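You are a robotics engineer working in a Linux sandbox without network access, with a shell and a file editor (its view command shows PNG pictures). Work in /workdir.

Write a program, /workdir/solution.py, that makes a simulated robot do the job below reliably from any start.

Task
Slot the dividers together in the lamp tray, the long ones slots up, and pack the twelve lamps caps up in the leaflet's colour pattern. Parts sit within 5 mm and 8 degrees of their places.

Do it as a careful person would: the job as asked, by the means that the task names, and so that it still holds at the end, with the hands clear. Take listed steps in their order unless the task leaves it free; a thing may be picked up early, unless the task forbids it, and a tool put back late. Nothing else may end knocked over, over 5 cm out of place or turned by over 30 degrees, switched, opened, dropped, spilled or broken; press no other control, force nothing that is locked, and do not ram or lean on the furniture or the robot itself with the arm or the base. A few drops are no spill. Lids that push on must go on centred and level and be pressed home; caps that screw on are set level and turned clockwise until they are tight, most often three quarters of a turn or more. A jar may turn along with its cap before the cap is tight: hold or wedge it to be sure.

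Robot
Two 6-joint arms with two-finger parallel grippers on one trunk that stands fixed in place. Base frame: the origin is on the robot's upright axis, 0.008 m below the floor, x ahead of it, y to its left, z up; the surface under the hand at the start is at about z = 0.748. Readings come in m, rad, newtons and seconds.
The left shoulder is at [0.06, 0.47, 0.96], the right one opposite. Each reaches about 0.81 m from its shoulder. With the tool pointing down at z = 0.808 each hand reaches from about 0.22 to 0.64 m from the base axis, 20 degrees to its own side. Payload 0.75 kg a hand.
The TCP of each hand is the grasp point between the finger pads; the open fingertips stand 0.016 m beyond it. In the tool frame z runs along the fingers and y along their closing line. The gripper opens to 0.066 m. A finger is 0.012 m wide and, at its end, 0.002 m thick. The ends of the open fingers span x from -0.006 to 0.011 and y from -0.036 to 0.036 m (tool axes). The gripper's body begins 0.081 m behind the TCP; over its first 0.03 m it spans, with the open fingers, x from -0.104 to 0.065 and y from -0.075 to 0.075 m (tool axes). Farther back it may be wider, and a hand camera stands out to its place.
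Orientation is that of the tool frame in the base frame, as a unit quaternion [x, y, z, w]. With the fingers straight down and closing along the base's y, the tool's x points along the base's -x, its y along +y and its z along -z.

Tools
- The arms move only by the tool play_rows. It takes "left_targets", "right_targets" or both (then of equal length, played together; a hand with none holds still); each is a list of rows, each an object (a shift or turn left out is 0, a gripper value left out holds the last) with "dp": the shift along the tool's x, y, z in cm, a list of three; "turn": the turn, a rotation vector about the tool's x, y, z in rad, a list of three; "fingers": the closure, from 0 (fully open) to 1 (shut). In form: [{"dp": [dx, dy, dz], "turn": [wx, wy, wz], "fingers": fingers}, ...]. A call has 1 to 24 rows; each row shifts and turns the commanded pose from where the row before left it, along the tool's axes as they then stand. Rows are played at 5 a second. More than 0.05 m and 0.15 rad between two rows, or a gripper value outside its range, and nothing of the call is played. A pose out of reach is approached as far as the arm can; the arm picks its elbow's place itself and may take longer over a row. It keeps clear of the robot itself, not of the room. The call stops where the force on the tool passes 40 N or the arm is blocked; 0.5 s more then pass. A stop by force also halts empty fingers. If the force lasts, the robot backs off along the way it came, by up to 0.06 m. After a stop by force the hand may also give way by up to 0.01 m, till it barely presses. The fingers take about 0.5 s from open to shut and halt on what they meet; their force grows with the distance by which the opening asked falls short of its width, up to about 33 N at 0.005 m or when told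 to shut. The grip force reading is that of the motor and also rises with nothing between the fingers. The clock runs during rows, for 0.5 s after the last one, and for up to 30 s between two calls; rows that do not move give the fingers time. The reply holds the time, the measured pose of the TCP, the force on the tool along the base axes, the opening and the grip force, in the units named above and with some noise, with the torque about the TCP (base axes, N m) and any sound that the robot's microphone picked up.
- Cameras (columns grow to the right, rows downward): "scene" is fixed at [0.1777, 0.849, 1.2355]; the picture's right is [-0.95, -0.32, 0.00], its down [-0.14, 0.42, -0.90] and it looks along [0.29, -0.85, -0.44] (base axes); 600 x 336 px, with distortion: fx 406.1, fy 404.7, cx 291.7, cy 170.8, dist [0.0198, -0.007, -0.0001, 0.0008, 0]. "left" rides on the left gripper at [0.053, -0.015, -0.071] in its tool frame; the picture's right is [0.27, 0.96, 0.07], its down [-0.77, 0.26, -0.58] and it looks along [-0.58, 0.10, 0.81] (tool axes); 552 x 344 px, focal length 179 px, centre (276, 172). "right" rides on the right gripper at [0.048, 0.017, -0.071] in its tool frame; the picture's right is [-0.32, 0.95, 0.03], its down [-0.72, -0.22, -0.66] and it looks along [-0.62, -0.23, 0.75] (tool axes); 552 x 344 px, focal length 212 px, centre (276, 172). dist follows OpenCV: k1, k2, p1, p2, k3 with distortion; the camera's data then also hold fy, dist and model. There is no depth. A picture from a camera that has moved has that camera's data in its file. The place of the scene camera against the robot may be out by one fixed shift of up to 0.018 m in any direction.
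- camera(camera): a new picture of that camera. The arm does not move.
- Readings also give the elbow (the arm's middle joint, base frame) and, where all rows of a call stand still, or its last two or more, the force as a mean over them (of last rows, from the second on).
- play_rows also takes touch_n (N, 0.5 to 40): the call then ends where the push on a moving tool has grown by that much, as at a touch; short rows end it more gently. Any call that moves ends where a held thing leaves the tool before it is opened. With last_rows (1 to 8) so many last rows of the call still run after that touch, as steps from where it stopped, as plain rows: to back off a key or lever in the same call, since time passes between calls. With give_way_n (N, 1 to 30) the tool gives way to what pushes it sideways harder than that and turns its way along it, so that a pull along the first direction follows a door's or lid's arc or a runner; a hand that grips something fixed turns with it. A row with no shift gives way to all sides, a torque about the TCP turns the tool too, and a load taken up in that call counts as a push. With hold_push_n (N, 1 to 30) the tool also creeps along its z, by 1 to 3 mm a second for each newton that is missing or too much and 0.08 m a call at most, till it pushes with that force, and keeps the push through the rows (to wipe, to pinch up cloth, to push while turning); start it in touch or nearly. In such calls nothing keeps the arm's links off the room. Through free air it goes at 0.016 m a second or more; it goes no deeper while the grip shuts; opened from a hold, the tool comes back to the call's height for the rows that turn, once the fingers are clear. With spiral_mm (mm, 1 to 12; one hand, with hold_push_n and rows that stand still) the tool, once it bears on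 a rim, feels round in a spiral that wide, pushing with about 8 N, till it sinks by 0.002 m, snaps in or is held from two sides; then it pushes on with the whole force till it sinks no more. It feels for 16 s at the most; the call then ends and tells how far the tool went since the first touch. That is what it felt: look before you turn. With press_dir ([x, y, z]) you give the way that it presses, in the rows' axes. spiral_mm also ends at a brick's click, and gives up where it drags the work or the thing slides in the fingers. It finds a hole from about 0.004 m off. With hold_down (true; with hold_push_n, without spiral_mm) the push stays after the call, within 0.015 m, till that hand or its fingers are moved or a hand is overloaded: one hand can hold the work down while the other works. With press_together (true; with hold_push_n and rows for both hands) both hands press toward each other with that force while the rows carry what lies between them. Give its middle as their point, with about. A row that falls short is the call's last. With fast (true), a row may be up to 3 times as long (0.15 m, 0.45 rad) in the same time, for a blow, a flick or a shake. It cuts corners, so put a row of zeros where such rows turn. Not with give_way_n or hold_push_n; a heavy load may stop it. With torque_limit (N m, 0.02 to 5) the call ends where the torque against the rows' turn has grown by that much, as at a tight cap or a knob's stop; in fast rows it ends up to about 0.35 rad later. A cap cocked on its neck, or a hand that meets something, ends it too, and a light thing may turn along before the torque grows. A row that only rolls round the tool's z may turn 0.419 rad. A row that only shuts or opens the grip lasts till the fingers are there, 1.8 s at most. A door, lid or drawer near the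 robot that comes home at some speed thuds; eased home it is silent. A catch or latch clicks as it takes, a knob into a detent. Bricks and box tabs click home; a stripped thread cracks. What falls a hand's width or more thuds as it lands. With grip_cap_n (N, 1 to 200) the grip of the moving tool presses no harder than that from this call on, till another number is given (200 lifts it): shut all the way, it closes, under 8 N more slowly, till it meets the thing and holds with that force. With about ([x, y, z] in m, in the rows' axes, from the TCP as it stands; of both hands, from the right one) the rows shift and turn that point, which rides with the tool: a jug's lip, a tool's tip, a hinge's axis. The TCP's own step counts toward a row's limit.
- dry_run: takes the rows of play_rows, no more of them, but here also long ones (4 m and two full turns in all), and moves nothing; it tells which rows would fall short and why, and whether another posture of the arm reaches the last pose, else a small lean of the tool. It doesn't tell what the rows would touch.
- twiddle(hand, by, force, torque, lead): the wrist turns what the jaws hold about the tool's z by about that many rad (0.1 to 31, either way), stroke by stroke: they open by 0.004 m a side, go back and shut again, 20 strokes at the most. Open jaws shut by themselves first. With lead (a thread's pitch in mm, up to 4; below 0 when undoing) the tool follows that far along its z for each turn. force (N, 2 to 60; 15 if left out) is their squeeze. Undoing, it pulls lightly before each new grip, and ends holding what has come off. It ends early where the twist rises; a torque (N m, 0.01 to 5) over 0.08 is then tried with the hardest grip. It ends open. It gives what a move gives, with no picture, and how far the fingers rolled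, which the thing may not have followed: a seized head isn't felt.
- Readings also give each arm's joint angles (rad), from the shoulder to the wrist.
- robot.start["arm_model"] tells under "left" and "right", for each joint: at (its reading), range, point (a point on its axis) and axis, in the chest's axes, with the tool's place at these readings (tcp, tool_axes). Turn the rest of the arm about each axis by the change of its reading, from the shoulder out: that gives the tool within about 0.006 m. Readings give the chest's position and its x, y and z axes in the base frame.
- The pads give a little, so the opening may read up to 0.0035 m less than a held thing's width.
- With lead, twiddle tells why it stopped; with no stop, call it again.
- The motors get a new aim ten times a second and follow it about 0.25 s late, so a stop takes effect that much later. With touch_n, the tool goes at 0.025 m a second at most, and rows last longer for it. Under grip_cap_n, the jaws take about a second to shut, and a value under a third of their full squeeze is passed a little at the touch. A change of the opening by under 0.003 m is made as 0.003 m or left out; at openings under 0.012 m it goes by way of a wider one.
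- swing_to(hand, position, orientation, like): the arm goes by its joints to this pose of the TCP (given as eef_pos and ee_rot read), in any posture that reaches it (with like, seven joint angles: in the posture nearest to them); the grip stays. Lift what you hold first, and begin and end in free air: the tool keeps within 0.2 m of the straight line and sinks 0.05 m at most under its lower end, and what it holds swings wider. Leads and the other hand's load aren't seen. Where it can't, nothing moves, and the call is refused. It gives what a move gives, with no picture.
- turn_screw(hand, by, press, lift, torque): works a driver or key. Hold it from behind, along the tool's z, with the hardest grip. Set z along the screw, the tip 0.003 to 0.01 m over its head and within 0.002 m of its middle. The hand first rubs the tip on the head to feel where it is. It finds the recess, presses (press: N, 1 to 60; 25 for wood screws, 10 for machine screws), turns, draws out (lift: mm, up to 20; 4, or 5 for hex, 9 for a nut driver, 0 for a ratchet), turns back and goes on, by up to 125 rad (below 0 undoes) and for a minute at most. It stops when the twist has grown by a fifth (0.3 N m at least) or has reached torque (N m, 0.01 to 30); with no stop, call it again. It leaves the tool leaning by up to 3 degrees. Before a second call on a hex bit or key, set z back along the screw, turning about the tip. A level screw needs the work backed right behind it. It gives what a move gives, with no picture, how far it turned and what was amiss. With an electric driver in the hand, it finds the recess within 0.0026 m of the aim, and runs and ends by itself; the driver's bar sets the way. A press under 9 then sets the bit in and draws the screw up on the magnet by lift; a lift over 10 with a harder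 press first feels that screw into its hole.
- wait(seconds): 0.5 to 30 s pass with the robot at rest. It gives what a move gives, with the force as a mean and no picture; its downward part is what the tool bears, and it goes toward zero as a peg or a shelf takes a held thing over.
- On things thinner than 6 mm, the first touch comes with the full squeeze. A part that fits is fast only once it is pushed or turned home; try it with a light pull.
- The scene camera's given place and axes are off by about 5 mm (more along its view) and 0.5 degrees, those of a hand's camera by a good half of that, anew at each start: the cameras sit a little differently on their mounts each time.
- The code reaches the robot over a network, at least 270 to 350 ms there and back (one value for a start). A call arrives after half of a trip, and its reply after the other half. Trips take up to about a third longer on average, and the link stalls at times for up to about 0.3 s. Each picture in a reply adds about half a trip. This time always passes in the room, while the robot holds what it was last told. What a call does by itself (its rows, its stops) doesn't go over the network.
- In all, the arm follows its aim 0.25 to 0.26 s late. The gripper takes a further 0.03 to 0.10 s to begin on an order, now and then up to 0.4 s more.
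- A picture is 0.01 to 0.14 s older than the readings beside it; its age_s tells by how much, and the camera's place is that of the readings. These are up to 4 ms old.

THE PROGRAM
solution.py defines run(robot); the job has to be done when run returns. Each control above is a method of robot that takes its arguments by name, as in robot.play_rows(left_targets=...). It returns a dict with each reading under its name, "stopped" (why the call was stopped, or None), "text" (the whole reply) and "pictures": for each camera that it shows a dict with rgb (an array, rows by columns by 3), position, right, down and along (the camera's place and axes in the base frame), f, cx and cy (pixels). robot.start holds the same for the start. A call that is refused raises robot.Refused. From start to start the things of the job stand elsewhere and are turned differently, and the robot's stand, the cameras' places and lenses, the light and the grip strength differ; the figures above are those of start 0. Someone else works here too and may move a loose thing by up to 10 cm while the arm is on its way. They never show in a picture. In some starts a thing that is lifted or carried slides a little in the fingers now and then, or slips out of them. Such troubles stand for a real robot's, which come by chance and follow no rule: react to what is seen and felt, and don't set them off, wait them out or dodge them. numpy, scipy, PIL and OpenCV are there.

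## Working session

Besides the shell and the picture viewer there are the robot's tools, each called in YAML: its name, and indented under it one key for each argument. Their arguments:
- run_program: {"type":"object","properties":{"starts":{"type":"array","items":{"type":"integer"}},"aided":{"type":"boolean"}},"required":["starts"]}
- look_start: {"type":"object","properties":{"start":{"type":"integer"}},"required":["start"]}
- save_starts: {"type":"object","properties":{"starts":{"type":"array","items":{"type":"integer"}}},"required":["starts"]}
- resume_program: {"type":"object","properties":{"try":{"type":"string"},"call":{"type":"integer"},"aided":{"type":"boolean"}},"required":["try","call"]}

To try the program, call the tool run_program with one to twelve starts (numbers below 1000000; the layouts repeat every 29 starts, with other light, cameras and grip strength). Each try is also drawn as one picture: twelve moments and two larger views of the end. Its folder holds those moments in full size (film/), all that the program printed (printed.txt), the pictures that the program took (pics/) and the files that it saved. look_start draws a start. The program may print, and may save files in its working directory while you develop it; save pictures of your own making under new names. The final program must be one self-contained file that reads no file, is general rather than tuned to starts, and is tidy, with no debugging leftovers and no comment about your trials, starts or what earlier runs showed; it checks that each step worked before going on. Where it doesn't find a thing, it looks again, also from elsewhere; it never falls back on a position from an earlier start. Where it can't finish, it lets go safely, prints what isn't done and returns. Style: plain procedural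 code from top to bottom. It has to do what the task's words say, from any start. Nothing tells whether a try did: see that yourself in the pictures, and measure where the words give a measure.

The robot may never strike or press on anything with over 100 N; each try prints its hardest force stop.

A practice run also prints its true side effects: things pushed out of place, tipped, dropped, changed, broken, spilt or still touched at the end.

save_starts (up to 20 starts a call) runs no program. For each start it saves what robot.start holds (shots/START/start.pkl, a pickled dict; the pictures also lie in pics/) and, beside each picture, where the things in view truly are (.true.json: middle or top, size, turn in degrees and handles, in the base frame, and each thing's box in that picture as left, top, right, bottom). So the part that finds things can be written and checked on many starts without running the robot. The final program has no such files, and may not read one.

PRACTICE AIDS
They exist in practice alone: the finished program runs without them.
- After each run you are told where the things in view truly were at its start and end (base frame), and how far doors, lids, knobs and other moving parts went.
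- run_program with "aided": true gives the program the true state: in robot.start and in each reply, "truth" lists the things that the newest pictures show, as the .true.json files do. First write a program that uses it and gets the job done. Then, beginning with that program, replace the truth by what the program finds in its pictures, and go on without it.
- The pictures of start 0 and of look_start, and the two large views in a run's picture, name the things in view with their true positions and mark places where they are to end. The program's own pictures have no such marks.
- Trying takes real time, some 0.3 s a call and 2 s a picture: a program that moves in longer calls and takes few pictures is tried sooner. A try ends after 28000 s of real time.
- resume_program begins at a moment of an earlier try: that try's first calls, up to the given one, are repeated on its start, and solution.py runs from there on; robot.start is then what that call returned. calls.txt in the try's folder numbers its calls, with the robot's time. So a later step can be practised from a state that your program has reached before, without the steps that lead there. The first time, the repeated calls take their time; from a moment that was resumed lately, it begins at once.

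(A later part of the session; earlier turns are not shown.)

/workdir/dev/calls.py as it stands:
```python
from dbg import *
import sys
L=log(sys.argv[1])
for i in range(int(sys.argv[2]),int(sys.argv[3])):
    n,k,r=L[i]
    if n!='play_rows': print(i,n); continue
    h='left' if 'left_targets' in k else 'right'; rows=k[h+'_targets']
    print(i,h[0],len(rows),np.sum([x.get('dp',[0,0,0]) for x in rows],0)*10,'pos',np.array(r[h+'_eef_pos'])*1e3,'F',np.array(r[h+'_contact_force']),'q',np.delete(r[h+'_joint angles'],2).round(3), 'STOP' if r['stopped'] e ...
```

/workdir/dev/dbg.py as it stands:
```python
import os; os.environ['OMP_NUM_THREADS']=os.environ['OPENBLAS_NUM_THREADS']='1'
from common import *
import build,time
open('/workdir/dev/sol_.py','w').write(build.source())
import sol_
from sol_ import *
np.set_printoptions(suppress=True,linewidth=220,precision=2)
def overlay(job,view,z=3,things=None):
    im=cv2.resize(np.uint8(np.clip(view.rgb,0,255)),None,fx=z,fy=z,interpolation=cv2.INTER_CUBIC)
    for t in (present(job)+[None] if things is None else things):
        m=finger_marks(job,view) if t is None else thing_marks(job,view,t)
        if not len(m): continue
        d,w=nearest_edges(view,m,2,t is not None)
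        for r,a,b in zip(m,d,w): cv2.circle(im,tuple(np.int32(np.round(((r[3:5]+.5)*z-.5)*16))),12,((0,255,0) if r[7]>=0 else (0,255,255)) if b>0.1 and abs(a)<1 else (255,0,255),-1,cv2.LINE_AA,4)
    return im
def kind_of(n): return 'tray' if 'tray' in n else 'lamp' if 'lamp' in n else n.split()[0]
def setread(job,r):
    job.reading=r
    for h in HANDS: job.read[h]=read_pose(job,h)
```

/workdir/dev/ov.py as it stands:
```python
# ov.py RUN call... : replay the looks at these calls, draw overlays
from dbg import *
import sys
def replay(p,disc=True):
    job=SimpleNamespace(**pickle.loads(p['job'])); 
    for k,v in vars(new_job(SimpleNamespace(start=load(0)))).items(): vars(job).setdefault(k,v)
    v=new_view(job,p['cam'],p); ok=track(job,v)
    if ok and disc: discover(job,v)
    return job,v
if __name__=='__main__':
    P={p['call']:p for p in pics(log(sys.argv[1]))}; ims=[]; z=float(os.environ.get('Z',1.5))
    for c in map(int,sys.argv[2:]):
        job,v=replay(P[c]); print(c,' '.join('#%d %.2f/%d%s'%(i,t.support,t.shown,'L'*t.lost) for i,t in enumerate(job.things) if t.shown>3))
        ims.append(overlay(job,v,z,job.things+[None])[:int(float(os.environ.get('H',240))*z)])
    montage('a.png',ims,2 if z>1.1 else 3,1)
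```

```bash
cd /workdir/dev/src; cat 85_steps.py 90_main.py; cat ../x_log.py
```

```text
# ---------------------------------------------------------------- taking and putting

GENTLY, FIRMLY = 12, 200  # limits of the grip in newtons


def name_of(thing):
    return f"{thing.colour} lamp" if thing.kind == "lamp" else f"{thing.kind} divider"


def has_hold(job, hand):
    return job.reading[hand + "_opening"] > 1.2 * MM and job.reading[hand + "_finger_force"] > 3


def check_hold(job, hand, thing):
    if not has_hold(job, hand):
        raise Setback(f"the {name_of(thing)} isn't in the {hand} hand")


def close_in(job, hand, thing, grip, approach):
    """Brings the open fingers around a thing by way of a stop this far off, and shuts them on it."""
    start = middle_of(job, thing)
    for offset, level, upward in ((approach, 3 * MM, 8 * MM), (0 * Z, 1.2 * MM, 2.5 * MM)):
        slide_to(job, hand, shifted(pose_of(job, thing) @ grip, offset))
        look(job, hand)
        if thing.lost or thing.misses or norm(middle_of(job, thing) - start) > 8 * MM:
            raise Setback(f"the {name_of(thing)} isn't where it was")
        settle(job, hand, shifted(pose_of(job, thing) @ grip, offset), PAD[None], level, upward)
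    set_fingers(job, hand, 0, grip_cap_n=GENTLY if is_broad(thing.kind, grip) else FIRMLY)
    check_hold(job, hand, thing)
    rest_on(job, thing, hand, sliding(MM, 0.02, MM, 0.02))


def take(job, move):
    hand, thing = move.hand, move.thing
    start, grip = middle_of(job, thing), inverse(pose_of(job, thing)) @ move.take
    opening = opening_for(thing.kind, grip, TAKING)
    park(job, OTHER[hand])
    if move.take[2, 0] < -0.25:  # The camera hangs under the tool and won't see the thing from above.
        inspect(job, start, hand)
    else:
        travel(job, hand, hovering(job, hand, move.take), opening)
        look(job, hand)
    for swerve in (0.5, -0.5):
        if not thing.lost and not is_seen(thing):
            inspect(job, start, hand, swerve)
    thing.lost = not is_seen(thing)
    if thing.lost or norm(middle_of(job, thing) - start) > 8 * MM:
        raise Setback(f"the {name_of(thing)} isn't where it was")
    pose = pose_of(job, thing)
    if clearance(room_of(job, [thing]), hold_sweep(job, hand, thing.kind, pose, pose @ grip, TAKING)) < 0:
        raise Setback(f"something is in the way of the {name_of(thing)}")
    travel(job, hand, hovering(job, hand, shifted(pose @ grip, approach_to(pose @ grip))), opening)
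    close_in(job, hand, thing, grip, approach_to(pose @ grip))
    look(job, hand)
    rise(job, hand)
    check_hold(job, hand, thing)
    look(job, hand)


def hand_over(job, move):
    giver, taker, thing = move.hand, move.last_hand, move.thing
    pose, grip = move.swap
    opening = opening_for(thing.kind, inverse(thing.local), TAKING)
    travel(job, giver, pose @ inverse(thing.local))
    travel(job, taker, pose_of(job, thing) @ grip @ rigid(-0.06 * Z), opening_for(thing.kind, grip, TAKING))
    check_hold(job, giver, thing)
    look(job, giver)
    look(job, taker)
    close_in(job, taker, thing, grip, -34 * MM * tool_pose(job, taker)[:3, 2])
    set_fingers(job, giver, opening)
    slide_to(job, giver, tool_pose(job, giver) @ rigid(-0.06 * Z))
    park(job, giver)
    check_hold(job, taker, thing)
    look(job, taker)


def putting_pose(job, thing, place, height=0.0):
    """The tool's pose that holds a thing this high over a place, as thing and place are known now."""
    return shifted(carrier_pose(job, place.carrier) @ place.local @ inverse(thing.local), height * Z)


def feet_of(job, thing):
    """The ends of a held thing's underside, in the tool frame."""
    return apply(thing.local, np.outer([-1, 1], X) * HALF_LENGTH.get(thing.kind, 0) * job.state[SCALE])


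def watch(job, hand, thing, place):
    """Looks at a held thing and its place, and tells whether both were seen.

    The other hand helps where one view isn't enough, as with a divider, which its own hand sees edge on.
    """
    check_hold(job, hand, thing)
    look(job, hand)
    unseen = [other for other in (thing, job.tray)[:1 + (place.carrier == "tray")] if not is_seen(other)]
    helper, point = OTHER[hand], pose_of(job, place)[:3, 3] + 0.08 * Z
    reserved = [part for height in (0, 0.07, 0.14)
                for part in arm_solids(job, hand, putting_pose(job, thing, place, height))]
    for swerve in (0, 0.5, -0.5):
        if (unseen or thing.kind != "lamp" and swerve == 0) and look_at(
                job, helper, point, bearing(job, helper, point) + swerve, 0.9, 0.38, reserved):
            unseen = [other for other in unseen if not is_seen(other)]
    return not unseen


def lower(job, hand, thing, place, entry):
    """Lowers a held thing step by step from this height. False where it is held up."""
    feet = feet_of(job, thing)
    for height in np.linspace(entry, -MM, 1 + int(entry / (15 * MM if thing.kind == "lamp" else 10 * MM)))[1:]:
        goal = putting_pose(job, thing, place, height)
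        slide_to(job, hand, goal, 7 * MM, free=False)
        lag = (apply(tool_pose(job, hand), feet) - apply(goal, feet))[:, 2].mean()
        if lag > 9 * MM:
            return False
    if lag > 2.5 * MM:
        slide_to(job, hand, shifted(goal, -lag * Z), 7 * MM, free=False)
    return True


def check_plan(job, move, place):
    if not is_near(putting_pose(job, move.thing, place), move.put, 4 * MM + move.margin):
        raise Setback(f"the {name_of(move.thing)} has slid in the fingers, or its place has moved")


def put(job, move, place):
    hand, thing, entry = move.last_hand, move.thing, entry_lift(job, move.goal)
    check_plan(job, move, place)
    park(job, OTHER[hand])
    travel(job, hand, hovering(job, hand, putting_pose(job, thing, place)))
    job.failed.append((hand, move.put))
    for height in (None, entry + 5 * MM):
        if height:
            slide_to(job, hand, putting_pose(job, thing, place, height))
        if not watch(job, hand, thing, place):
            raise Setback(f"the {name_of(thing)} or its place can't be seen")
        check_plan(job, move, place)
    settle(job, hand, putting_pose(job, thing, place, entry), feet_of(job, thing), 1.2 * MM, 5 * MM)
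    down = lower(job, hand, thing, place, entry)
    loosen(job, job.tray.block, sliding(1.5 * MM, 0.01))
    watch(job, hand, thing, place)
    if not down or (np.abs(misfit(job, thing, pose_of(job, place))) > (6 * MM, 6 * MM, 0.12)).any():
        raise Setback(f"the {name_of(thing)} didn't go into its place")
    set_fingers(job, hand, opening_for(thing.kind, inverse(thing.local), LEAVING))
    job.failed.pop()
    rest_on(job, thing, place.carrier, sliding(1.5 * MM, 0.01), pose_of(job, place))
    rise(job, hand)


def confirm(job, hand, thing, place):
    """Sees where a thing that was let go has come to rest. One view alone doesn't show that it sits badly."""
    look(job, hand)
    for swerve in (0, 0.7, -0.7):
        if not (is_seen(thing) and sits_at(job, thing, pose_of(job, place))):
            rest_on(job, thing, place.carrier, sliding(1.5 * MM, 0.01), pose_of(job, place))
            inspect(job, middle_of(job, thing), hand, swerve)
    thing.lost = not is_seen(thing)


def carry(job, move):
    """Makes a move. A hold is listed as failed until it has worked."""
    carrier = "tray" if over_tray(job, move.goal[:3, 3]) else "table"
    job.target = place = SimpleNamespace(carrier=carrier, local=inverse(carrier_pose(job, carrier)) @ move.goal)
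    if move.thing.carrier != move.hand:
        job.failed.append((move.hand, move.take))
        take(job, move)
        job.failed.pop()
    if move.swap:
        hand_over(job, move)
    place.local = place.local @ min(
        TURNS[move.thing.kind], key=lambda turn: norm(step_between(move.goal @ turn, move.put @ move.thing.local)))
    put(job, move, place)
    confirm(job, move.last_hand, move.thing, place)
# ---------------------------------------------------------------- the job

MOST_STEPS, MOST_SEARCHES = 60, 3


def clear_hands(job):
    """Lifts the hands above the things, and notes what has dropped out of them."""
    for hand in HANDS:
        thing = held_by(job, hand)
        if thing and not has_hold(job, hand):
            rest_on(job, thing, "table", sliding(MM, 0.01))
            thing.lost = True
        if held_by(job, hand) is None and job.reading[hand + "_finger_force"] > 3:
            set_fingers(job, hand, min(job.reading[hand + "_opening"] + 14 * MM, FULL_OPENING))
        rise(job, hand)


def set_down(job, thing):
    """Lets go of a thing as it is held, low over the freest part of the table."""
    hand, room = thing.carrier, room_of(job, [thing])
    tool, points = tool_pose(job, hand), moving_points(job, hand)
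    offset = np.r_[middle_of(job, thing)[:2], apply(tool, points)[:, 2].min() - 2 * MM]
    poses = [shifted(tool, spot[:3, 3] - offset) for spot in free_spots(job, room)]
    park(job, OTHER[hand])
    travel(job, hand, max(poses, key=lambda pose: (reaches(job, hand, pose), clearance(room[1:], apply(pose, points)))))
    set_fingers(job, hand, opening_for(thing.kind, inverse(thing.local), TAKING))
    rest_on(job, thing, "table", sliding(MM, 0.01))
    thing.lost = True
    rise(job, hand)


def look_over(job):
    """Looks at the full tray with both hands. A lamp that both plainly miss counts as lost."""
    for thing in job.things:
        thing.misses = 0
    for hand in HANDS:
        inspect(job, middle_of(job, job.tray), hand)
    for lamp in present(job, "lamp"):
        if lamp.misses >= 2:
            lamp.lost, lamp.seat = True, None


def next_step(job):
    """Does what the scene asks for next. False when nothing more can be done."""
    clear_hands(job)
    if job.pattern is None:
        survey(job)
    load = held_by(job, "left") or held_by(job, "right")
    if missing(job) and job.searches < MOST_SEARCHES and (load is None or job.tray.lost):
        search(job)
    if job.tray.lost:
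        return job.searches < MOST_SEARCHES
    note_seated(job)
    if not empty_seats(job):
        look_over(job)
        return bool(empty_seats(job))
    move = plan_held(job, load) if load else plan_next(job)
    if move:
        carry(job, move)
    elif job.failed:
        job.failed.clear()
    elif load:
        set_down(job, load)
    else:
        return False
    return True


def finish(job):
    clear_hands(job)
    for hand in HANDS:
        if held_by(job, hand):
            set_down(job, held_by(job, hand))
        park(job, hand)


def run(robot):
    job = new_job(robot)
    for _ in range(MOST_STEPS):
        try:
            if not next_step(job):
                break
        except (Setback, robot.Refused) as setback:
            print("Setback:", setback)
            if job.pattern is None and job.searches >= MOST_SEARCHES:
                break
    try:
        finish(job)
    except (Setback, robot.Refused) as setback:
        print("Setback:", setback)
    if job.pattern is None or job.tray.lost:
        print("Not done: the tray, its parts or the pattern weren't found.")
    elif empty_seats(job):
        print("Not done. Not in place:", ", ".join(name_of(seat) for seat in empty_seats(job)))
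    else:
        print("Done: the dividers are slotted together and the lamps stand in the leaflet's pattern.")
import pickle as _pickle, time as _time, traceback as _tb
np.set_printoptions(suppress=True, linewidth=200, precision=1)
_N = [0, 0.0]; _OUT = open('out.txt', 'w'); _LOGF = open('log.pkl', 'wb'); _JOB = []; _CUR = [None, None]; _print = print
def dbg(*a):
    _print('[%d %.0f]' % (_N[0], _JOB[0].reading['time'] if _JOB else 0), *a, file=_OUT, flush=True)
def print(*a): _print('[%d]' % _N[0], *a); dbg('PRINT', *a)
class _Log:
    def __init__(s, robot): s.r = robot; s.start = robot.start; s.Refused = robot.Refused; _pickle.dump(('start', {}, robot.start), _LOGF)
    def __getattr__(s, n):
        def f(**k):
            t = _time.time(); r = getattr(s.r, n)(**k); _N[0] += 1; _N[1] += _time.time() - t; e = dict(r)
            if n == 'camera':
                e['job'] = _pickle.dumps({a: b for a, b in vars(_JOB[0]).items() if a != 'robot'}); _CUR[1] = r.get('truth')
                e['pictures'] = {c: dict(p, rgb=cv2.imencode('.png', p['rgb'])[1]) for c, p in r['pictures'].items()}
            _pickle.dump((n, k, e), _LOGF); _LOGF.flush()
            snd = [(key, r[key]) for key in r if 'sound' in key or 'heard' in key]
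            if r.get('stopped') or snd: dbg('   !!', r['stopped'], snd)
            return r
        return f
_new_job = new_job
def new_job(robot):
    _JOB.append(_new_job(robot)); return _JOB[0]
_settle = settle
def settle(job, hand, goal, points, level, upward):
    n = _N[0]; e0 = (apply(goal, points) - apply(tool_pose(job, hand), points)).mean(0) * 1e3
    _settle(job, hand, goal, points, level, upward)
    if _N[0] > n: dbg('   settle', _N[0] - n, e0, '->', (apply(goal, points) - apply(tool_pose(job, hand), points)).mean(0) * 1e3)
def _kind(n): return 'tray' if 'tray' in n else 'lamp' if 'lamp' in n else n.split()[0]
_look = look
def look(job, hand):
    was = [t.lost for t in job.things]; t0 = _time.process_time(); view = _look(job, hand); th = _CUR[0]
    msg = ['  look', hand[0], _tb.extract_stack()[-2].name, '%.1fs' % (_time.process_time() - t0), 'o%.1f' % (view.opening * 1e3), 'tray %.2f/%d' % (job.tray.support, job.tray.shown)]
    if th is None: msg.append(''.join('%x' % len(present(job, k)) for k in ('tray', 'long', 'short', 'lamp')))
    else:
        P = pose_of(job, th); c = middle_of(job, th); G = inverse(tool_pose(job, th.carrier if th.carrier in HANDS else hand)) @ P
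        msg += ['it %.2f/%d' % (th.support, th.shown), 'tilt %.1f' % np.degrees(np.arccos(min(1, P[2, 2]))), 'pad', apply(inverse(G), PAD) * 1e3, 'ang %.1f' % np.degrees(np.arctan2(G[0, 2], -G[2, 2]))]
        if _CUR[1]:
            T = min(_CUR[1], key=lambda t: norm(np.array(t['centre']) - c) + (_kind(t['name']) != th.kind)); msg += ['| true', (T['centre'] - c) * 1e3, T['tilt']]
    msg += ['%s#%d %s' % (t.kind, i, 'LOST' if t.lost else 'found') for i, t in enumerate(job.things) if t.lost != was[i] and job.pattern]
    msg += ['low#%d %.2f/%d' % (i, t.support, t.shown) for i, t in enumerate(job.things) if not t.lost and t.shown >= PLAIN and t.support < SUPPORTED]
    dbg(*msg); return view
_carry = carry
def carry(job, move):
    _CUR[0] = move.thing
    dbg('MOVE', name_of(move.thing), '#%d' % [t is move.thing for t in job.things].index(True), move.hand, 'swap' if move.swap else '', 'margin %.1f' % (move.margin * 1e3), 'tilt %.0f' % (np.degrees(np.arccos(min(1, -move.put[2, 2]))) * np.sign(-move.put[2, 0])), 'held' if move.take is None else move.take[:3, 3] * 1e3, move.put[:3, 3] * 1e3)
    _carry(job, move)
    dbg('END', min((np.array(misfit(job, move.thing, s.pose)) * [1e3, 1e3, 57.3] for s in seats_of(job) if s.kind == move.thing.kind), key=norm), 'tray', job.tray.local[:2, 3] * 1e3, 'empty', len(empty_seats(job)))
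_slide = slide_to
def slide_to(job, hand, goal, stride=12 * MM, free=True):
    _slide(job, hand, goal, stride, free)
    if not free:
        f = feet_of(job, held_by(job, hand)) if held_by(job, hand) else PAD[None]
        dbg('   down', (apply(tool_pose(job, hand), f) - apply(goal, f)).mean(0) * 1e3, 'F', np.array(job.reading[hand + '_contact_force']))
_run = run
def run(robot):
    t = _time.time()
    try: _run(_Log(robot))
    except Exception: dbg(_tb.format_exc()); raise
    finally: dbg('wall %.0f, in calls %.0f' % (_time.time() - t, _N[1]))
```

```bash
cd /workdir; awk -F'[][ ]' '$2>=80 && $2<=125' runs/018_start66/out.txt | cut -c1-200; echo; awk -F'[][ ]' '$2>=85 && $2<=128' runs/018_start72/out.txt | cut -c1-200
```

```text
[81 161]   look l take 0.4s o2.7 tray 0.00/0 it 0.94/67 tilt 0.1 pad [17.9 -0.  39.4] ang 0.3 | true [-0.9 -0.8  0.1] 0
[83 164]   look l take 0.6s o2.7 tray 0.00/0 it 0.99/68 tilt 0.6 pad [17.  -0.1 39.9] ang 0.9 | true [-0.4 -1.6  0.3] 0
[85 169]   look l watch 0.6s o2.7 tray 0.99/439 it 0.98/65 tilt 0.4 pad [16.9 -0.  39.7] ang 1.2 | true [-2.5 -1.   0.2] 1
[87 173]   look r look_at 0.6s o65.9 tray 0.96/215 it 0.96/49 tilt 0.6 pad [16.8  0.  40.3] ang 0.5 | true [-2.5 -0.9  0.7] 1
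[89 176]   look l watch 0.6s o2.7 tray 0.99/475 it 0.99/53 tilt 0.3 pad [16.9  0.1 40.3] ang 0.6 | true [-1.9 -1.4  1.2] 0
[90 176]   look r look_at 0.7s o65.9 tray 0.98/236 it 0.85/47 tilt 1.9 pad [17.4 -0.1 37.4] ang 1.7 | true [-1.4 -0.7 -2.1] 0
[93 182]    settle 3 [ 1.3  0.3 -5.6] -> [0.3 1.  1.3]
[94 183]    down [-0.3 -0.4 -0.6] F [ 2.2 -3.4  5.4]
[95 185]    down [-0.3 -0.7  1.9] F [ 1.2 -1.8  7. ]
[96 186]    down [ 1.5 -1.7 11.3] F [ 3.9 -6.4 18.8]
[97 186]   look l watch 0.6s o2.7 tray 1.00/450 it 0.95/56 tilt 0.8 pad [18.  -0.6 37.3] ang 1.8 | true [-1.6  1.2 -5.9] 5
[98 186]   look r look_at 0.5s o65.9 tray 0.96/215 it 0.95/50 tilt 3.9 pad [18.2 -0.5 40.7] ang -2.4 | true [-0.6 -0.6 -2.1] 6
[98 186] PRINT Setback: the long divider didn't go into its place
[99 191] MOVE long divider #2 left  margin 9.0 tilt 3 held [392.3  50.9 794.1]
[101 194]   look l watch 0.5s o2.7 tray 0.98/430 it 0.77/71 tilt 4.3 pad [17.8 -0.4 40.6] ang -2.6 | true [-1.5  0.1 -1.4] 7
[103 198]   look r look_at 0.6s o65.9 tray 0.96/214 it 0.91/48 tilt 6.0 pad [17.8 -0.3 41.8] ang -4.3 | true [-1.6 -0.2  0.2] 7
[105 202]   look l watch 0.7s o2.7 tray 1.00/439 it 0.97/55 tilt 0.9 pad [17.4 -0.  42.2] ang -3.5 | true [-2.1 -1.2  0.8] 1
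[106 202]   look r look_at 0.6s o65.9 tray 0.97/243 it 0.74/42 tilt 0.6 pad [17.5  0.  42.1] ang -4.1 | true [-2.1 -1.3  0.9] 1
[107 205]    settle 1 [-1.2  0.1 -4.6] -> [ 1.  -0.4 -1.4]
[108 206]    down [ 0.1 -0.3 -0.4] F [ 2.5 -4.7  5.3]
[109 208]    down [-0.  -0.6 -0.3] F [ 4.6 -4.9  5.1]
[110 209]    down [-0.  -0.6 -0.3] F [ 4.2 -4.8  5.2]
[111 211]    down [-0.   0.2 -0.2] F [ 4.  -4.8  4.6]
[112 212]    down [ 0.  -0.  -0.5] F [ 3.7 -5.2  5. ]
[113 214]    down [ 0.6 -0.5  1.9] F [ 1.2 -1.5  7.2]
[114 214]   look l watch 0.7s o2.7 tray 1.00/267 it 0.98/63 tilt 0.1 pad [17.4  0.1 42.2] ang -4.1 | true [-1.9 -1.2 -0. ] 1
[115 214]   look r look_at 0.5s o65.9 tray 1.00/181 it 0.93/34 tilt 0.2 pad [17.5  0.1 42.1] ang -4.3 | true [-2.  -1.2  0. ] 1
[118 220]   look l confirm 0.6s o13.6 tray 1.00/431 it 0.98/83 tilt 0.0 pad [ 17.7   1.  132.3] ang -4.2 | true [-2.  -1.3  0.7] 0
[118 220] END [ 0.4 -0.   0.1] tray [416.   34.4] empty 16
[118 220] MOVE short divider #3 right  margin 8.6 tilt -0 [ 292.7 -284.1  793.4] [411.1 -14.2 792.5]
[121 228]   look r take 0.6s o28.0 tray 0.00/0 it 1.00/111 tilt 0.4 pad [  0.1  -0.1 133.6] ang 0.2 | true [-4.  -1.3  0.8] 0
[123 232]   look r close_in 0.6s o28.0 tray 0.00/0 it 1.00/131 tilt 0.4 pad [ 0.5 -1.8 76.2] ang -0.1 | true [-4.1 -0.9  0.8] 0
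[125 234]   look r close_in 0.6s o28.0 tray 0.00/0 it 0.99/144 tilt 0.3 pad [-0.4 -0.9 40. ] ang 0.1 | true [-4.1 -1.1  1. ] 0

[86 180]   look l take 0.4s o2.6 tray 0.00/0 it 0.96/47 tilt 0.4 pad [19.  -0.4 40.4] ang 0.4 | true [ 0.7  3.8 -0.6] 0
[88 184]   look l take 0.5s o2.6 tray 0.00/0 it 0.95/49 tilt 0.7 pad [19.1 -0.3 41. ] ang 0.7 | true [ 1.2  3.5 -0.7] 0
[90 188]   look l watch 0.7s o2.6 tray 0.98/388 it 0.92/47 tilt 0.1 pad [19.2 -0.3 41.1] ang 0.8 | true [ 2.   3.8 -0.3] 1
[92 193]   look r look_at 0.7s o66.0 tray 0.95/242 it 0.83/33 tilt 0.1 pad [19.1 -0.3 41.1] ang 0.8 | true [1.5 4.  0.2] 1
[94 196]   look l watch 0.5s o2.6 tray 0.98/443 it 0.90/36 tilt 0.2 pad [19.7 -0.3 41.2] ang 0.9 | true [2.  4.7 0.1] 1
[95 196]   look r look_at 0.7s o66.0 tray 0.92/239 it 0.73/36 tilt 0.5 pad [19.4 -0.3 40.8] ang 1.3 | true [ 1.9  4.7 -0.5] 1
[96 199]    settle 1 [ 1.3 -0.3 -4.8] -> [ 0.4  0.2 -0.8]
[97 201]    down [ 0.1 -0.  -0.4] F [ 2.2 -1.5  6. ]
[98 202]    down [ 0.2 -0.6  2. ] F [ 1.7 -2.6  8.3]
[99 204]    down [ 0.7 -1.3  5. ] F [ 1.3 -3.3  9.6]
[100 205]    down [ 1.1 -1.8  4.7] F [ 0.3 -1.1 12. ]
[101 207]    down [ 2.2 -2.5 14.6] F [ 1.  -0.5 27.7]
[102 207]   look l watch 0.6s o2.6 tray 0.89/447 it 0.92/52 tilt 8.5 pad [18.8 -0.3 38.2] ang -7.6 | true [ 1.9  4.3 -3.8] 13
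[103 207]   look r look_at 0.7s o66.0 tray 0.96/195 it 0.81/25 tilt 9.4 pad [18.6 -0.3 39.2] ang -8.6 | true [ 1.5  3.8 -1.7] 13
[103 207] PRINT Setback: the long divider didn't go into its place
[104 212] MOVE long divider #2 left  margin 9.0 tilt 9 held [398.1 129.5 796.3]
[107 218]   look l watch 0.6s o2.6 tray 0.89/403 it 0.95/53 tilt 0.6 pad [18.9 -0.3 40. ] ang -9.0 | true [ 1.1  3.5 -1.9] 3
[109 222]   look r look_at 0.7s o66.0 tray 0.88/240 it 0.87/36 tilt 2.2 pad [19.3 -0.2 41.4] ang -10.6 | true [0.9 3.7 0.3] 3
[111 225]   look l watch 0.5s o2.6 tray 0.91/435 it 0.92/40 tilt 0.4 pad [19.9 -0.2 41.4] ang -10.4 | true [1.5 3.6 0.5] 1
[112 225]   look r look_at 0.7s o66.0 tray 0.94/238 it 0.92/35 tilt 0.6 pad [19.9 -0.2 41.1] ang -10.1 | true [ 1.7  3.8 -0.3] 1
[113 229]    settle 1 [ 1.1  0.6 -6.1] -> [-0.4  0.1 -1.1]
[114 230]    down [-0.4 -0.6 -0.2] F [ 2.7 -0.5  4.9]
[115 232]    down [-0.3 -0.9  0.9] F [ 1.9 -1.6  5.9]
[116 233]    down [-0.5 -0.7  1.1] F [ 1.5 -2.8  5.6]
[117 234]    down [-0.6 -0.4  1.5] F [ 1.8 -3.   6.3]
[118 236]    down [-0.5 -0.3  0.8] F [ 2.  -2.   5.1]
[119 238]    down [ 0.7 -1.   3.9] F [ 2.6 -1.7  8.5]
[120 239]    down [ 1.1 -0.2  4.9] F [ 1.2  1.6 10.8]
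[121 239]   look l watch 0.5s o2.6 tray 0.91/268 it 0.90/42 tilt 0.4 pad [19.9 -0.1 41. ] ang -9.9 | true [ 0.8  3.5 -0.5] 0
[122 239]   look r look_at 0.7s o66.0 tray 0.99/201 it 0.86/27 tilt 0.7 pad [19.8 -0.1 40.7] ang -9.6 | true [ 0.8  3.4 -1.3] 0
[125 246]   look l confirm 0.6s o13.8 tray 0.90/409 it 0.93/81 tilt 0.0 pad [ 20.9   0.3 138.1] ang -10.1 | true [ 0.6  3.  -0.4] 0
[125 246] END [ 0.5 -0.   0. ] tray [416.8 108.2] empty 16
[125 246] MOVE short divider #4 left  margin 7.9 tilt 40 [ 394.8 -139.4  804.6] [358.1  73.4 803.6]
[128 253]   look l look_at 0.5s o65.5 tray 0.82/143 it 0.93/63 tilt 0.2 pad [113.9  -5.2 205.9] ang -25.9 | true [ 0.5  0.1 -0.3] 0
```

```bash
cd /workdir; awk -F'[][ ]' '$2>=495 && $2<=535' runs/018_start68/out.txt | cut -c1-200; (cd dev; python3 calls.py 018_start68 508 521); echo; awk -F'[][ ]' '$2>=296 && $2<=335' runs/018_start74/out.txt | cut -c1-200; awk -F'[][ ]' '$2>=362 && $2<=400' runs/018_start74/out.txt | cut -c1-200; (cd dev; python3 calls.py 018_start74 374 387)
```

```text
[495 1022]    down [1.4 1.7 2.5] F [2.2 4.5 4.4]
[496 1023]    down [1.1 1.6 1.6] F [4.  6.7 5.8]
[497 1025]    down [1.4 1.5 2.9] F [4.2 6.5 5.9]
[498 1027]    down [1.  0.9 3.2] F [4.9 5.7 5.3]
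[499 1028]    down [0.8 1.8 3.7] F [4.  6.9 4.9]
[500 1028]   look r watch 0.8s o24.8 tray 0.93/94 it 0.86/73 tilt 0.1 pad [-1.3 -0.3 90.1] ang -9.0 | true [ 0.2 -3.1 -1.9] 1
[503 1034]   look r confirm 0.7s o37.8 tray 0.99/153 it 0.87/69 tilt 0.0 pad [ -0.5   0.2 146.7] ang -9.0 | true [-0.2 -2.7 -3.1] 0
[503 1034] END [ 2.2 -0.   0. ] tray [400.6  65.3] empty 4
[503 1034] MOVE yellow lamp #12 left  margin 9.0 tilt 24 [386.7 -88.2 833. ] [421.3 142.7 836.8]
[506 1045]   look l look_at 0.7s o65.9 tray 1.00/80 it 0.98/51 tilt 0.0 pad [-32.8  81.2 245.3] ang -17.5 | true [-2.1 -3.6 -3.3] 0
[509 1050]   look l close_in 0.5s o47.9 tray 1.00/77 it 0.98/101 tilt 0.0 pad [  1.1  -1.3 126.2] ang -24.4 | true [-2.1 -3.6 -3.4] 0
[511 1053]   look l close_in 0.6s o47.9 tray 0.99/86 it 0.96/126 tilt 0.0 pad [ 2.7 -0.8 91.3] ang -24.4 | true [-2.  -3.7 -3.4] 0
[519 1065] PRINT Setback: the left hand doesn't get to its place
[520 1067] MOVE yellow lamp #12 left  margin 9.0 tilt 24 [386.8 -87.8 833. ] [420.9 142.1 836.8]
[522 1069]   look l look_at 0.7s o65.9 tray 1.00/82 it 0.98/52 tilt 0.0 pad [-36.2  81.7 239.5] ang -17.3 | true [-2.  -3.6 -3.4] 0
[525 1075]   look l close_in 0.5s o47.9 tray 1.00/76 it 0.97/98 tilt 0.0 pad [  0.5  -2.  129. ] ang -24.6 | true [-2.  -3.6 -3.4] 0
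[527 1078]   look l close_in 0.5s o47.9 tray 1.00/86 it 0.92/126 tilt 0.0 pad [ 0.3  0.1 90.5] ang -24.2 | true [-1.9 -3.6 -3.4] 0
[529 1080]   look l take 0.5s o24.8 tray 1.00/86 it 0.97/116 tilt 0.9 pad [-0.4  0.8 91.1] ang -25.0 | true [-2.1 -3.3 -2.7] 0
[531 1084]   look l take 0.4s o24.8 tray 1.00/37 it 0.90/117 tilt 1.2 pad [-0.4  0.9 91.3] ang -24.9 | true [-2.6 -3.3 -2.7] 0
[533 1088]   look l watch 0.8s o24.8 tray 1.00/87 it 0.94/117 tilt 0.1 pad [-0.6  1.  91.6] ang -25.0 | true [ 1.8 -3.1 -1.8] 1
[535 1092]   look l watch 0.8s o24.8 tray 0.98/128 it 0.99/118 tilt 0.2 pad [-0.7  1.  91.5] ang -25.1 | true [ 1.6 -3.4 -2.2] 1
508 l 4 [14.75  4.22 22.61] pos [386.5 -90.9 868.5] F [ 2.4 -4.7  5.1] q [ 1.03  0.89  0.87  0.06  0.95 -0.08] 
509 camera
510 l 5 [15.94  1.58 32.45] pos [388.5 -90.1 833.5] F [ 2.6 -6.1  5.6] q [ 1.03  0.93  0.91  0.06  0.87 -0.09] 
511 camera
512 l 2 [-15.6   -3.05 -23.27] pos [385.6 -87.2 829.1] F [ 10.4 -17.2  -6.7] q [ 1.03  0.92  0.92  0.07  0.87 -0.09] 
513 l 2 [-6.84  0.12 -4.18] pos [387.7 -90.  835.4] F [ 1.8 -2.5 -5.5] q [ 1.03  0.92  0.92  0.07  0.87 -0.09] 
514 l 2 [26.98 -0.18 25.17] pos [385.3 -87.1 828.7] F [-5.9 10.4  3.6] q [ 1.03  0.93  0.92  0.07  0.88 -0.09] 
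515 l 2 [-23.38  -0.52 -29.29] pos [387.  -89.1 836.2] F [ 16.9 -25.8  -4.1] q [ 1.03  0.92  0.92  0.07  0.88 -0.09] 
516 l 2 [24.68  0.27 27.05] pos [384.  -84.9 828.6] F [-0.5  1.8  3. ] q [ 1.03  0.92  0.94  0.07  0.87 -0.09] 
517 l 2 [-23.24  -0.67 -31.21] pos [386.9 -90.5 843.4] F [ 5.5 -7.6 -3.7] q [ 1.03  0.92  0.89  0.07  0.9  -0.09] 
518 l 2 [20.74  0.69 29.83] pos [387.2 -90.9 834.3] F [ 1.2 -4.   4.6] q [ 1.03  0.93  0.91  0.07  0.88 -0.09] 
519 l 2 [-14.77  -0.46 -22.02] pos [385.7 -88.3 828.4] F [ 16.7 -26.6  -4.3] q [ 1.03  0.92  0.93  0.07  0.86 -0.1 ] 
520 l 5 [-25.52  -2.16 -54.69] pos [384.6 -87.4 886.6] F [ 3.7 -5.5 -7.5] q [ 1.03  0.86  0.85  0.06  1.01 -0.09] 

[298 565]   look r confirm 0.7s o37.4 tray 1.00/287 it 0.99/62 tilt 0.0 pad [ -2.   -0.5 146.5] ang -17.1 | true [-2.   3.4 -0.3] 0
[298 565] END [ 1.8 -0.   0. ] tray [463.5  17. ] empty 10
[298 565] MOVE blue lamp #8 left  margin 3.7 tilt -40 [555.4 339.7 839.5] [503.4 -63.1 843.3]
[301 575]   look l take 0.4s o48.0 tray 0.00/0 it 0.99/47 tilt 0.0 pad [  0.2   0.3 145.9] ang 39.6 | true [-2.1  3.6 -0.5] 0
[303 578]   look l close_in 0.3s o48.0 tray 0.00/0 it 0.99/52 tilt 0.0 pad [  0.9   0.1 125.8] ang 39.5 | true [-2.   3.6 -0.5] 0
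[305 581]   look l close_in 0.3s o48.0 tray 0.00/0 it 1.00/62 tilt 0.0 pad [ 0.5 -0.3 90.6] ang 39.8 | true [-2.   3.5 -0.5] 0
[307 583]   look l take 0.3s o24.3 tray 0.00/0 it 1.00/29 tilt 0.1 pad [-0.  -0.1 90.3] ang 39.9 | true [-2.5  3.6 -0.3] 0
[309 587]   look l take 0.5s o24.3 tray 1.00/90 it 0.96/30 tilt 0.2 pad [ 0.  -0.  90.3] ang 39.9 | true [-2.3  3.4 -0.2] 0
[312 598]   look l watch 0.7s o24.3 tray 1.00/88 it 0.98/29 tilt 0.6 pad [ 0.  -0.  90.4] ang 39.9 | true [-1.4  2.9  0.2] 1
[314 601]   look l watch 0.6s o24.3 tray 1.00/105 it 0.99/29 tilt 0.4 pad [ 0.  -0.1 90.4] ang 39.9 | true [-1.8  3.5 -0.3] 1
[315 604]    settle 1 [ 0.6  1.6 -2.7] -> [1.  0.1 3.7]
[316 605]    down [ 0.5 -1.5 -1.5] F [ 4.4 -7.6  4.7]
[317 607]    down [ 2.4 -2.9  9.7] F [ 3.6 -6.3  6.3]
[318 607]   look l watch 0.6s o24.3 tray 1.00/141 it 0.99/28 tilt 0.6 pad [ 0.  -0.  90.4] ang 40.0 | true [-1.9  3.6 -0.8] 1
[318 607] PRINT Setback: the blue lamp didn't go into its place
[319 610] MOVE blue lamp #8 left  margin 3.7 tilt -40 held [503.1 -62.8 844.9]
[320 610]   look l watch 0.7s o24.3 tray 1.00/93 it 1.00/29 tilt 0.9 pad [ 0.  -0.  90.6] ang 40.0 | true [-1.8  2.9  0.5] 1
[322 614]   look l watch 0.6s o24.3 tray 1.00/98 it 1.00/29 tilt 0.3 pad [ 0.   0.  90.6] ang 40.0 | true [-2.2  3.3 -0. ] 0
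[323 616]    settle 1 [ 1.1  1.4 -4.4] -> [0.1 1.2 0.3]
[324 618]    down [-0.5 -0.5  0.1] F [ 3.4 -5.6  5.5]
[325 620]    down [-0.5 -0.3 -0.6] F [ 0.9 -1.9  4.3]
[326 621]    down [-1.   1.4 -5.8] F [-17.3  27.1   0.7]
[327 623]    down [ 0.3 -0.   0.9] F [-3.7  5.   5.4]
[328 623]   look l watch 0.7s o24.3 tray 1.00/94 it 0.98/28 tilt 0.3 pad [ 0.  -0.1 90.4] ang 39.9 | true [-2.3  3.1 -0.3] 0
[331 628]   look l confirm 0.7s o38.4 tray 1.00/221 it 0.97/50 tilt 0.0 pad [  0.6   0.7 140.5] ang 39.7 | true [-2.2  3.3 -0.3] 0
[331 628] END [ 0.1 -0.   0. ] tray [463.2  17.2] empty 9
[331 628] MOVE blue lamp #10 left  margin 8.5 tilt -8 [479.1 271.5 842.9] [517.4  93.7 846.6]
[334 637]   look l take 0.6s o48.3 tray 0.99/99 it 0.92/60 tilt 0.0 pad [  1.7  -4.2 147.8] ang 7.9 | true [-27.9  93.8  -0.5] 0
[362 689]   look r look_at 0.5s o65.6 tray 1.00/74 it 1.00/49 tilt 0.0 pad [-21.4 -20.5 269.5] ang -0.4 | true [-1.5  3.8 -0.5] 0
[365 697]   look r close_in 0.3s o47.4 tray 0.00/0 it 0.94/95 tilt 0.0 pad [  1.   -0.7 126. ] ang -32.1 | true [-1.6  3.8 -0.5] 0
[367 699]   look r close_in 0.3s o47.4 tray 0.00/0 it 0.90/137 tilt 0.0 pad [-0.1  2.6 89.9] ang -31.8 | true [-1.7  3.7 -0.5] 0
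[368 701]    settle 1 [ 0.1 -2.6 -1. ] -> [-0.7 -0.7 -2. ]
[370 703]   look r take 0.2s o24.6 tray 0.00/0 it 0.96/121 tilt 1.1 pad [ 0.4  1.5 91.7] ang -32.6 | true [-2.5  4.3 -0.2] 1
[372 706]   look r take 0.3s o24.6 tray 0.00/0 it 0.90/122 tilt 0.9 pad [ 0.4  1.4 91.6] ang -32.5 | true [-2.2  3.9  0.3] 0
[375 715]   look r watch 0.5s o24.6 tray 1.00/50 it 0.84/121 tilt 0.5 pad [ 0.5  1.6 91.9] ang -32.4 | true [-1.6  2.9  0.3] 0
[377 718]   look r watch 0.6s o24.6 tray 1.00/107 it 0.79/111 tilt 0.9 pad [ 0.5  1.5 91.7] ang -32.7 | true [-2.1  3.8 -0.5] 0
[385 729] PRINT Setback: the right hand doesn't get to its place
[386 731] MOVE blue lamp #16 right  margin 9.0 tilt 33 held [464.3  40.  850.3]
[387 731]   look r watch 0.5s o24.6 tray 1.00/35 it 0.84/121 tilt 0.8 pad [ 0.6  1.7 91.9] ang -32.6 | true [-1.6  3.3 -0.2] 1
[389 735]   look r watch 0.6s o24.6 tray 1.00/97 it 0.83/120 tilt 0.2 pad [ 0.6  1.7 91.9] ang -32.7 | true [-2.3  3.1  0.4] 1
[391 738]    settle 2 [ 2.2  1.4 -3. ] -> [-0.2 -0.3 -2.5]
[392 740]    down [ 0.6  0.1 -0.9] F [3.5 2.5 4. ]
[393 742]    down [ 0.4 -0.6 -0.4] F [3.2 3.4 5.9]
[394 743]    down [ 0.2 -1.4 -0.5] F [3.  3.4 5.2]
[395 745]    down [ 1.1 -0.4  0.9] F [0.4 0.  4. ]
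[396 745]   look r watch 0.7s o24.6 tray 1.00/102 it 0.94/46 tilt 0.1 pad [ 0.7  2.  92.3] ang -32.5 | true [-2.1  2.6  0.4] 1
[399 749]   look r confirm 0.6s o37.8 tray 1.00/108 it 0.93/69 tilt 0.0 pad [ -0.3   1.4 143.1] ang -32.7 | true [-2.2  3.6 -0.3] 0
[399 749] END [0.9 0.  0. ] tray [463.5  16.9] empty 7
[399 749] MOVE blue lamp #14 left  margin 9.0 tilt 8 [274.6  85.6 843.7] [410.3  -7.1 847.5]
374 r 5 [-12.36  34.26  11.23] pos [465.9  42.2 981.9] F [24.6 26.7  4.4] q [ 0.82  0.8   0.69  0.29  1.15 -0.41] 
375 camera
376 r 6 [ 53.14 -11.89  73.55] pos [468.7  36.3 917.4] F [-10.1 -10.7  -0.8] q [ 0.81  0.8   0.91  0.34  0.94 -0.49] 
377 camera
378 r 2 [-15.24   4.9  -18.06] pos [467.3  37.1 914.5] F [19.9 20.3 -1.5] q [ 0.81  0.79  0.93  0.34  0.92 -0.51] 
379 r 2 [-0.75  0.03  0.49] pos [466.9  37.7 914.5] F [12.7 11.1 -3.9] q [ 0.81  0.79  0.94  0.34  0.91 -0.5 ] 
380 r 2 [13.05 -0.52 18.06] pos [465.   38.5 914.1] F [-10.3 -12.9  -2.4] q [ 0.82  0.79  0.94  0.34  0.91 -0.5 ] 
381 r 2 [ 0.11 -3.52 -0.96] pos [466.3  37.7 916.3] F [-17.7 -16.9  -3. ] q [ 0.81  0.79  0.94  0.34  0.92 -0.5 ] 
382 r 2 [-3.64  1.99  0.69] pos [468.2  40.6 918.7] F [-16.2 -18.8  -1.5] q [ 0.81  0.79  0.92  0.34  0.92 -0.51] 
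383 r 2 [ -6.14   3.05 -19.32] pos [465.8  37.5 914.3] F [18.1 18.5 -2.9] q [ 0.81  0.79  0.93  0.34  0.93 -0.5 ] 
384 r 2 [-2.11 -0.25  1.76] pos [465.6  37.9 913.9] F [11.7 12.7 -2.7] q [ 0.81  0.79  0.94  0.34  0.92 -0.5 ] 
385 r 2 [-8.85 -1.12 -4.94] pos [468.   41.3 919.4] F [ 0.2 -0.8 -6.5] q [ 0.81  0.79  0.93  0.35  0.91 -0.51] 
386 r 6 [-21.3    3.94 -31.54] pos [466.5  42.6 984.7] F [-20.1 -22.5  -5.8] q [ 0.81  0.78  0.73  0.31  1.11 -0.44] 
```

```bash
cd /workdir/dev; cat rel.py common.py; python3 rel.py 018_start66 2 85 87 89 90 97 98 105 106 114; python3 rel.py 018_start72 2 90 92 94 95 102 103 111 112 121
```

```text
from ov import *
P={p['call']:p for p in pics(log(sys.argv[1]))}; i=int(sys.argv[2])
for c in map(int,sys.argv[3:]):
    job,v=replay(P[c],False); th=job.things[i]; T=P[c]['truth']
    out=[]
    for t in (job.tray,th):
        m=middle_of(job,t); r=min(T,key=lambda q:norm(np.array(q['centre'])-m)+(kind_of(q['name'])!=t.kind)); Q=pose_of(job,t)
        out+=[r['name'],(r['centre']-m)@pose_of(job,job.tray)[:3,:3]*1e3,'yaw %.1f'%(np.degrees(np.arctan2(Q[1,0],Q[0,0]))%180),{k:r[k] for k in r if k not in('name','centre','box')}]
    print(c,'scale %.4f'%job.state[0],*out)
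import pickle, json, glob, numpy as np, cv2
def load(s): return pickle.load(open(f'/workdir/shots/{s}/start.pkl','rb'))
def truth(s):
    T={}
    for f in glob.glob(f'/workdir/shots/{s}/pics/*.true.json'):
        for t in json.load(open(f))['things']:
            T[(t['name'],tuple(t.get('centre',t.get('top',[]))))]=t
    return [T[k] for k in sorted(T)]
def save(name,rgb,z=1):
    if z!=1: rgb=cv2.resize(rgb,None,fx=z,fy=z,interpolation=cv2.INTER_CUBIC)
    cv2.imwrite('/workdir/view/'+name,rgb[...,::-1] if rgb.ndim==3 else rgb)
def log(run):
    f=glob.glob(f'/workdir/runs/{run:03d}_*/log.pkl') if isinstance(run,int) else glob.glob(f'/workdir/runs/{run}/log.pkl')
    F=open(f[0],'rb'); L=[]
    while True:
        try: L.append(pickle.load(F))
        except Exception: break
    return L[0] if isinstance(L[0],list) else L
def pics(L):
    out=[];last=None
    for i,(n,k,r) in enumerate(L):
        if 'left_eef_pos' in r: last=r
        for c,p in r.get('pictures',{}).items():
            p=dict(p); p['cam']=c; p['read']=last; p['call']=i; p['job']=r.get('job'); p['truth']=r.get('truth'); out.append(p)
            if p['rgb'].ndim<3: p['rgb']=cv2.imdecode(p['rgb'],1)
    return out
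def montage(name,ims,cols=3,z=1):
    H=max(i.shape[0] for i in ims);W=max(i.shape[1] for i in ims)
    ims=[np.pad(i,((0,H-i.shape[0]),(0,W-i.shape[1]),(0,0))) for i in ims]
    while len(ims)%cols: ims.append(np.zeros_like(ims[0]))
    save(name,np.vstack([np.hstack(ims[i:i+cols]) for i in range(0,len(ims),cols)]),z)
85 scale 0.9349 lamp tray [ 1.76 -2.47  0.07] yaw 87.6 {'size': [0.207, 0.151, 0.047], 'yaw': -93.0, 'tilt': 0, 'foot_top_z': [0.742, 0.789]} long divider [ 1.11 -2.5   0.22] yaw 87.6 {'size': [0.198, 0.004, 0.052], 'yaw': -92.0, 'tilt': 1, 'foot_top_z': [0.865, 0.92]}
87 scale 0.9350 lamp tray [ 1.68 -2.33  0.07] yaw 87.5 {'size': [0.207, 0.151, 0.047], 'yaw': -93.0, 'tilt': 0, 'foot_top_z': [0.742, 0.789]} long divider [ 1.01 -2.44  0.71] yaw 87.6 {'size': [0.198, 0.004, 0.052], 'yaw': -92.0, 'tilt': 1, 'foot_top_z': [0.865, 0.92]}
89 scale 0.9350 lamp tray [ 1.72 -2.31  0.06] yaw 87.6 {'size': [0.207, 0.151, 0.047], 'yaw': -93.0, 'tilt': 0, 'foot_top_z': [0.742, 0.789]} long divider [ 1.49 -1.86  1.21] yaw 87.5 {'size': [0.198, 0.004, 0.052], 'yaw': -93.0, 'tilt': 0, 'foot_top_z': [0.808, 0.862]}
90 scale 0.9350 lamp tray [ 1.67 -2.25  0.04] yaw 87.6 {'size': [0.207, 0.151, 0.047], 'yaw': -93.0, 'tilt': 0, 'foot_top_z': [0.742, 0.789]} long divider [ 0.78 -1.42 -2.13] yaw 87.4 {'size': [0.198, 0.004, 0.052], 'yaw': -93.0, 'tilt': 0, 'foot_top_z': [0.808, 0.862]}
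97 scale 0.9350 lamp tray [ 1.8  -2.53  0.07] yaw 87.6 {'size': [0.207, 0.151, 0.047], 'yaw': -93.0, 'tilt': 0, 'foot_top_z': [0.742, 0.789]} long divider [-1.1  -1.63 -5.92] yaw 87.2 {'size': [0.198, 0.004, 0.052], 'yaw': -92.0, 'tilt': 5, 'foot_top_z': [0.771, 0.841]}
98 scale 0.9350 lamp tray [ 1.55 -1.63  0.05] yaw 87.7 {'size': [0.207, 0.151, 0.047], 'yaw': -93.0, 'tilt': 0, 'foot_top_z': [0.742, 0.789]} long divider [ 0.64 -0.57 -2.08] yaw 87.5 {'size': [0.198, 0.004, 0.052], 'yaw': -92.0, 'tilt': 6, 'foot_top_z': [0.769, 0.841]}
105 scale 0.9351 lamp tray [ 1.48 -1.58  0.08] yaw 87.7 {'size': [0.207, 0.151, 0.047], 'yaw': -93.0, 'tilt': 0, 'foot_top_z': [0.742, 0.789]} long divider [ 1.26 -2.    0.79] yaw 87.7 {'size': [0.198, 0.004, 0.052], 'yaw': -92.0, 'tilt': 1, 'foot_top_z': [0.809, 0.864]}
106 scale 0.9351 lamp tray [ 1.46 -1.54  0.07] yaw 87.7 {'size': [0.207, 0.151, 0.047], 'yaw': -93.0, 'tilt': 0, 'foot_top_z': [0.742, 0.789]} long divider [ 1.4  -2.05  0.91] yaw 87.8 {'size': [0.198, 0.004, 0.052], 'yaw': -92.0, 'tilt': 1, 'foot_top_z': [0.809, 0.864]}
114 scale 0.9351 lamp tray [ 1.46 -1.85  0.07] yaw 87.7 {'size': [0.207, 0.151, 0.047], 'yaw': -93.0, 'tilt': 0, 'foot_top_z': [0.742, 0.789]} long divider [ 1.23 -1.87 -0.  ] yaw 87.6 {'size': [0.198, 0.004, 0.052], 'yaw': -93.0, 'tilt': 1, 'foot_top_z': [0.745, 0.8]}
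90 scale 0.9538 lamp tray [ 0.1  -0.15  1.07] yaw 74.0 {'size': [0.211, 0.154, 0.048], 'yaw': 74.0, 'tilt': 0, 'foot_top_z': [0.746, 0.793]} long divider [-4.23  0.88 -0.27] yaw 74.1 {'size': [0.202, 0.004, 0.054], 'yaw': -106.0, 'tilt': 1, 'foot_top_z': [0.873, 0.929]}
92 scale 0.9537 lamp tray [ 0.05 -0.18  1.06] yaw 74.0 {'size': [0.211, 0.154, 0.048], 'yaw': 74.0, 'tilt': 0, 'foot_top_z': [0.746, 0.793]} long divider [-4.26  0.37  0.2 ] yaw 74.1 {'size': [0.202, 0.004, 0.054], 'yaw': -106.0, 'tilt': 1, 'foot_top_z': [0.873, 0.929]}
94 scale 0.9538 lamp tray [ 0.07 -0.34  1.1 ] yaw 74.0 {'size': [0.211, 0.154, 0.048], 'yaw': 74.0, 'tilt': 0, 'foot_top_z': [0.746, 0.793]} long divider [-5.06  0.59  0.11] yaw 73.8 {'size': [0.202, 0.004, 0.054], 'yaw': -106.0, 'tilt': 1, 'foot_top_z': [0.813, 0.869]}
95 scale 0.9537 lamp tray [ 0.03 -0.28  1.09] yaw 74.0 {'size': [0.211, 0.154, 0.048], 'yaw': 74.0, 'tilt': 0, 'foot_top_z': [0.746, 0.793]} long divider [-5.06  0.5  -0.47] yaw 73.7 {'size': [0.202, 0.004, 0.054], 'yaw': -106.0, 'tilt': 1, 'foot_top_z': [0.813, 0.869]}
102 scale 0.9540 lamp tray [-3.47 -0.01  0.32] yaw 74.4 {'size': [0.211, 0.154, 0.048], 'yaw': 74.0, 'tilt': 0, 'foot_top_z': [0.745, 0.793]} long divider [-4.68  0.67 -3.78] yaw 73.9 {'size': [0.202, 0.004, 0.054], 'yaw': -106.0, 'tilt': 13, 'foot_top_z': [0.749, 0.846]}
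103 scale 0.9539 lamp tray [-2.51  0.03  0.14] yaw 74.3 {'size': [0.211, 0.154, 0.048], 'yaw': 74.0, 'tilt': 0, 'foot_top_z': [0.745, 0.793]} long divider [-4.03  0.46 -1.72] yaw 73.8 {'size': [0.202, 0.004, 0.054], 'yaw': -106.0, 'tilt': 13, 'foot_top_z': [0.749, 0.846]}
111 scale 0.9539 lamp tray [-2.14  0.16  0.89] yaw 73.9 {'size': [0.211, 0.154, 0.048], 'yaw': 74.0, 'tilt': 0, 'foot_top_z': [0.746, 0.793]} long divider [-3.85  0.5   0.49] yaw 73.9 {'size': [0.202, 0.004, 0.054], 'yaw': -106.0, 'tilt': 1, 'foot_top_z': [0.814, 0.871]}
112 scale 0.9539 lamp tray [-1.51  0.27  0.58] yaw 73.9 {'size': [0.211, 0.154, 0.048], 'yaw': 74.0, 'tilt': 0, 'foot_top_z': [0.746, 0.793]} long divider [-4.07  0.55 -0.26] yaw 74.0 {'size': [0.202, 0.004, 0.054], 'yaw': -106.0, 'tilt': 1, 'foot_top_z': [0.814, 0.871]}
121 scale 0.9538 lamp tray [-3.84  0.57 -0.47] yaw 73.9 {'size': [0.211, 0.154, 0.048], 'yaw': 74.0, 'tilt': 0, 'foot_top_z': [0.746, 0.793]} long divider [-3.61 -0.18 -0.52] yaw 73.8 {'size': [0.202, 0.004, 0.054], 'yaw': -106.0, 'tilt': 0, 'foot_top_z': [0.749, 0.803]}
```

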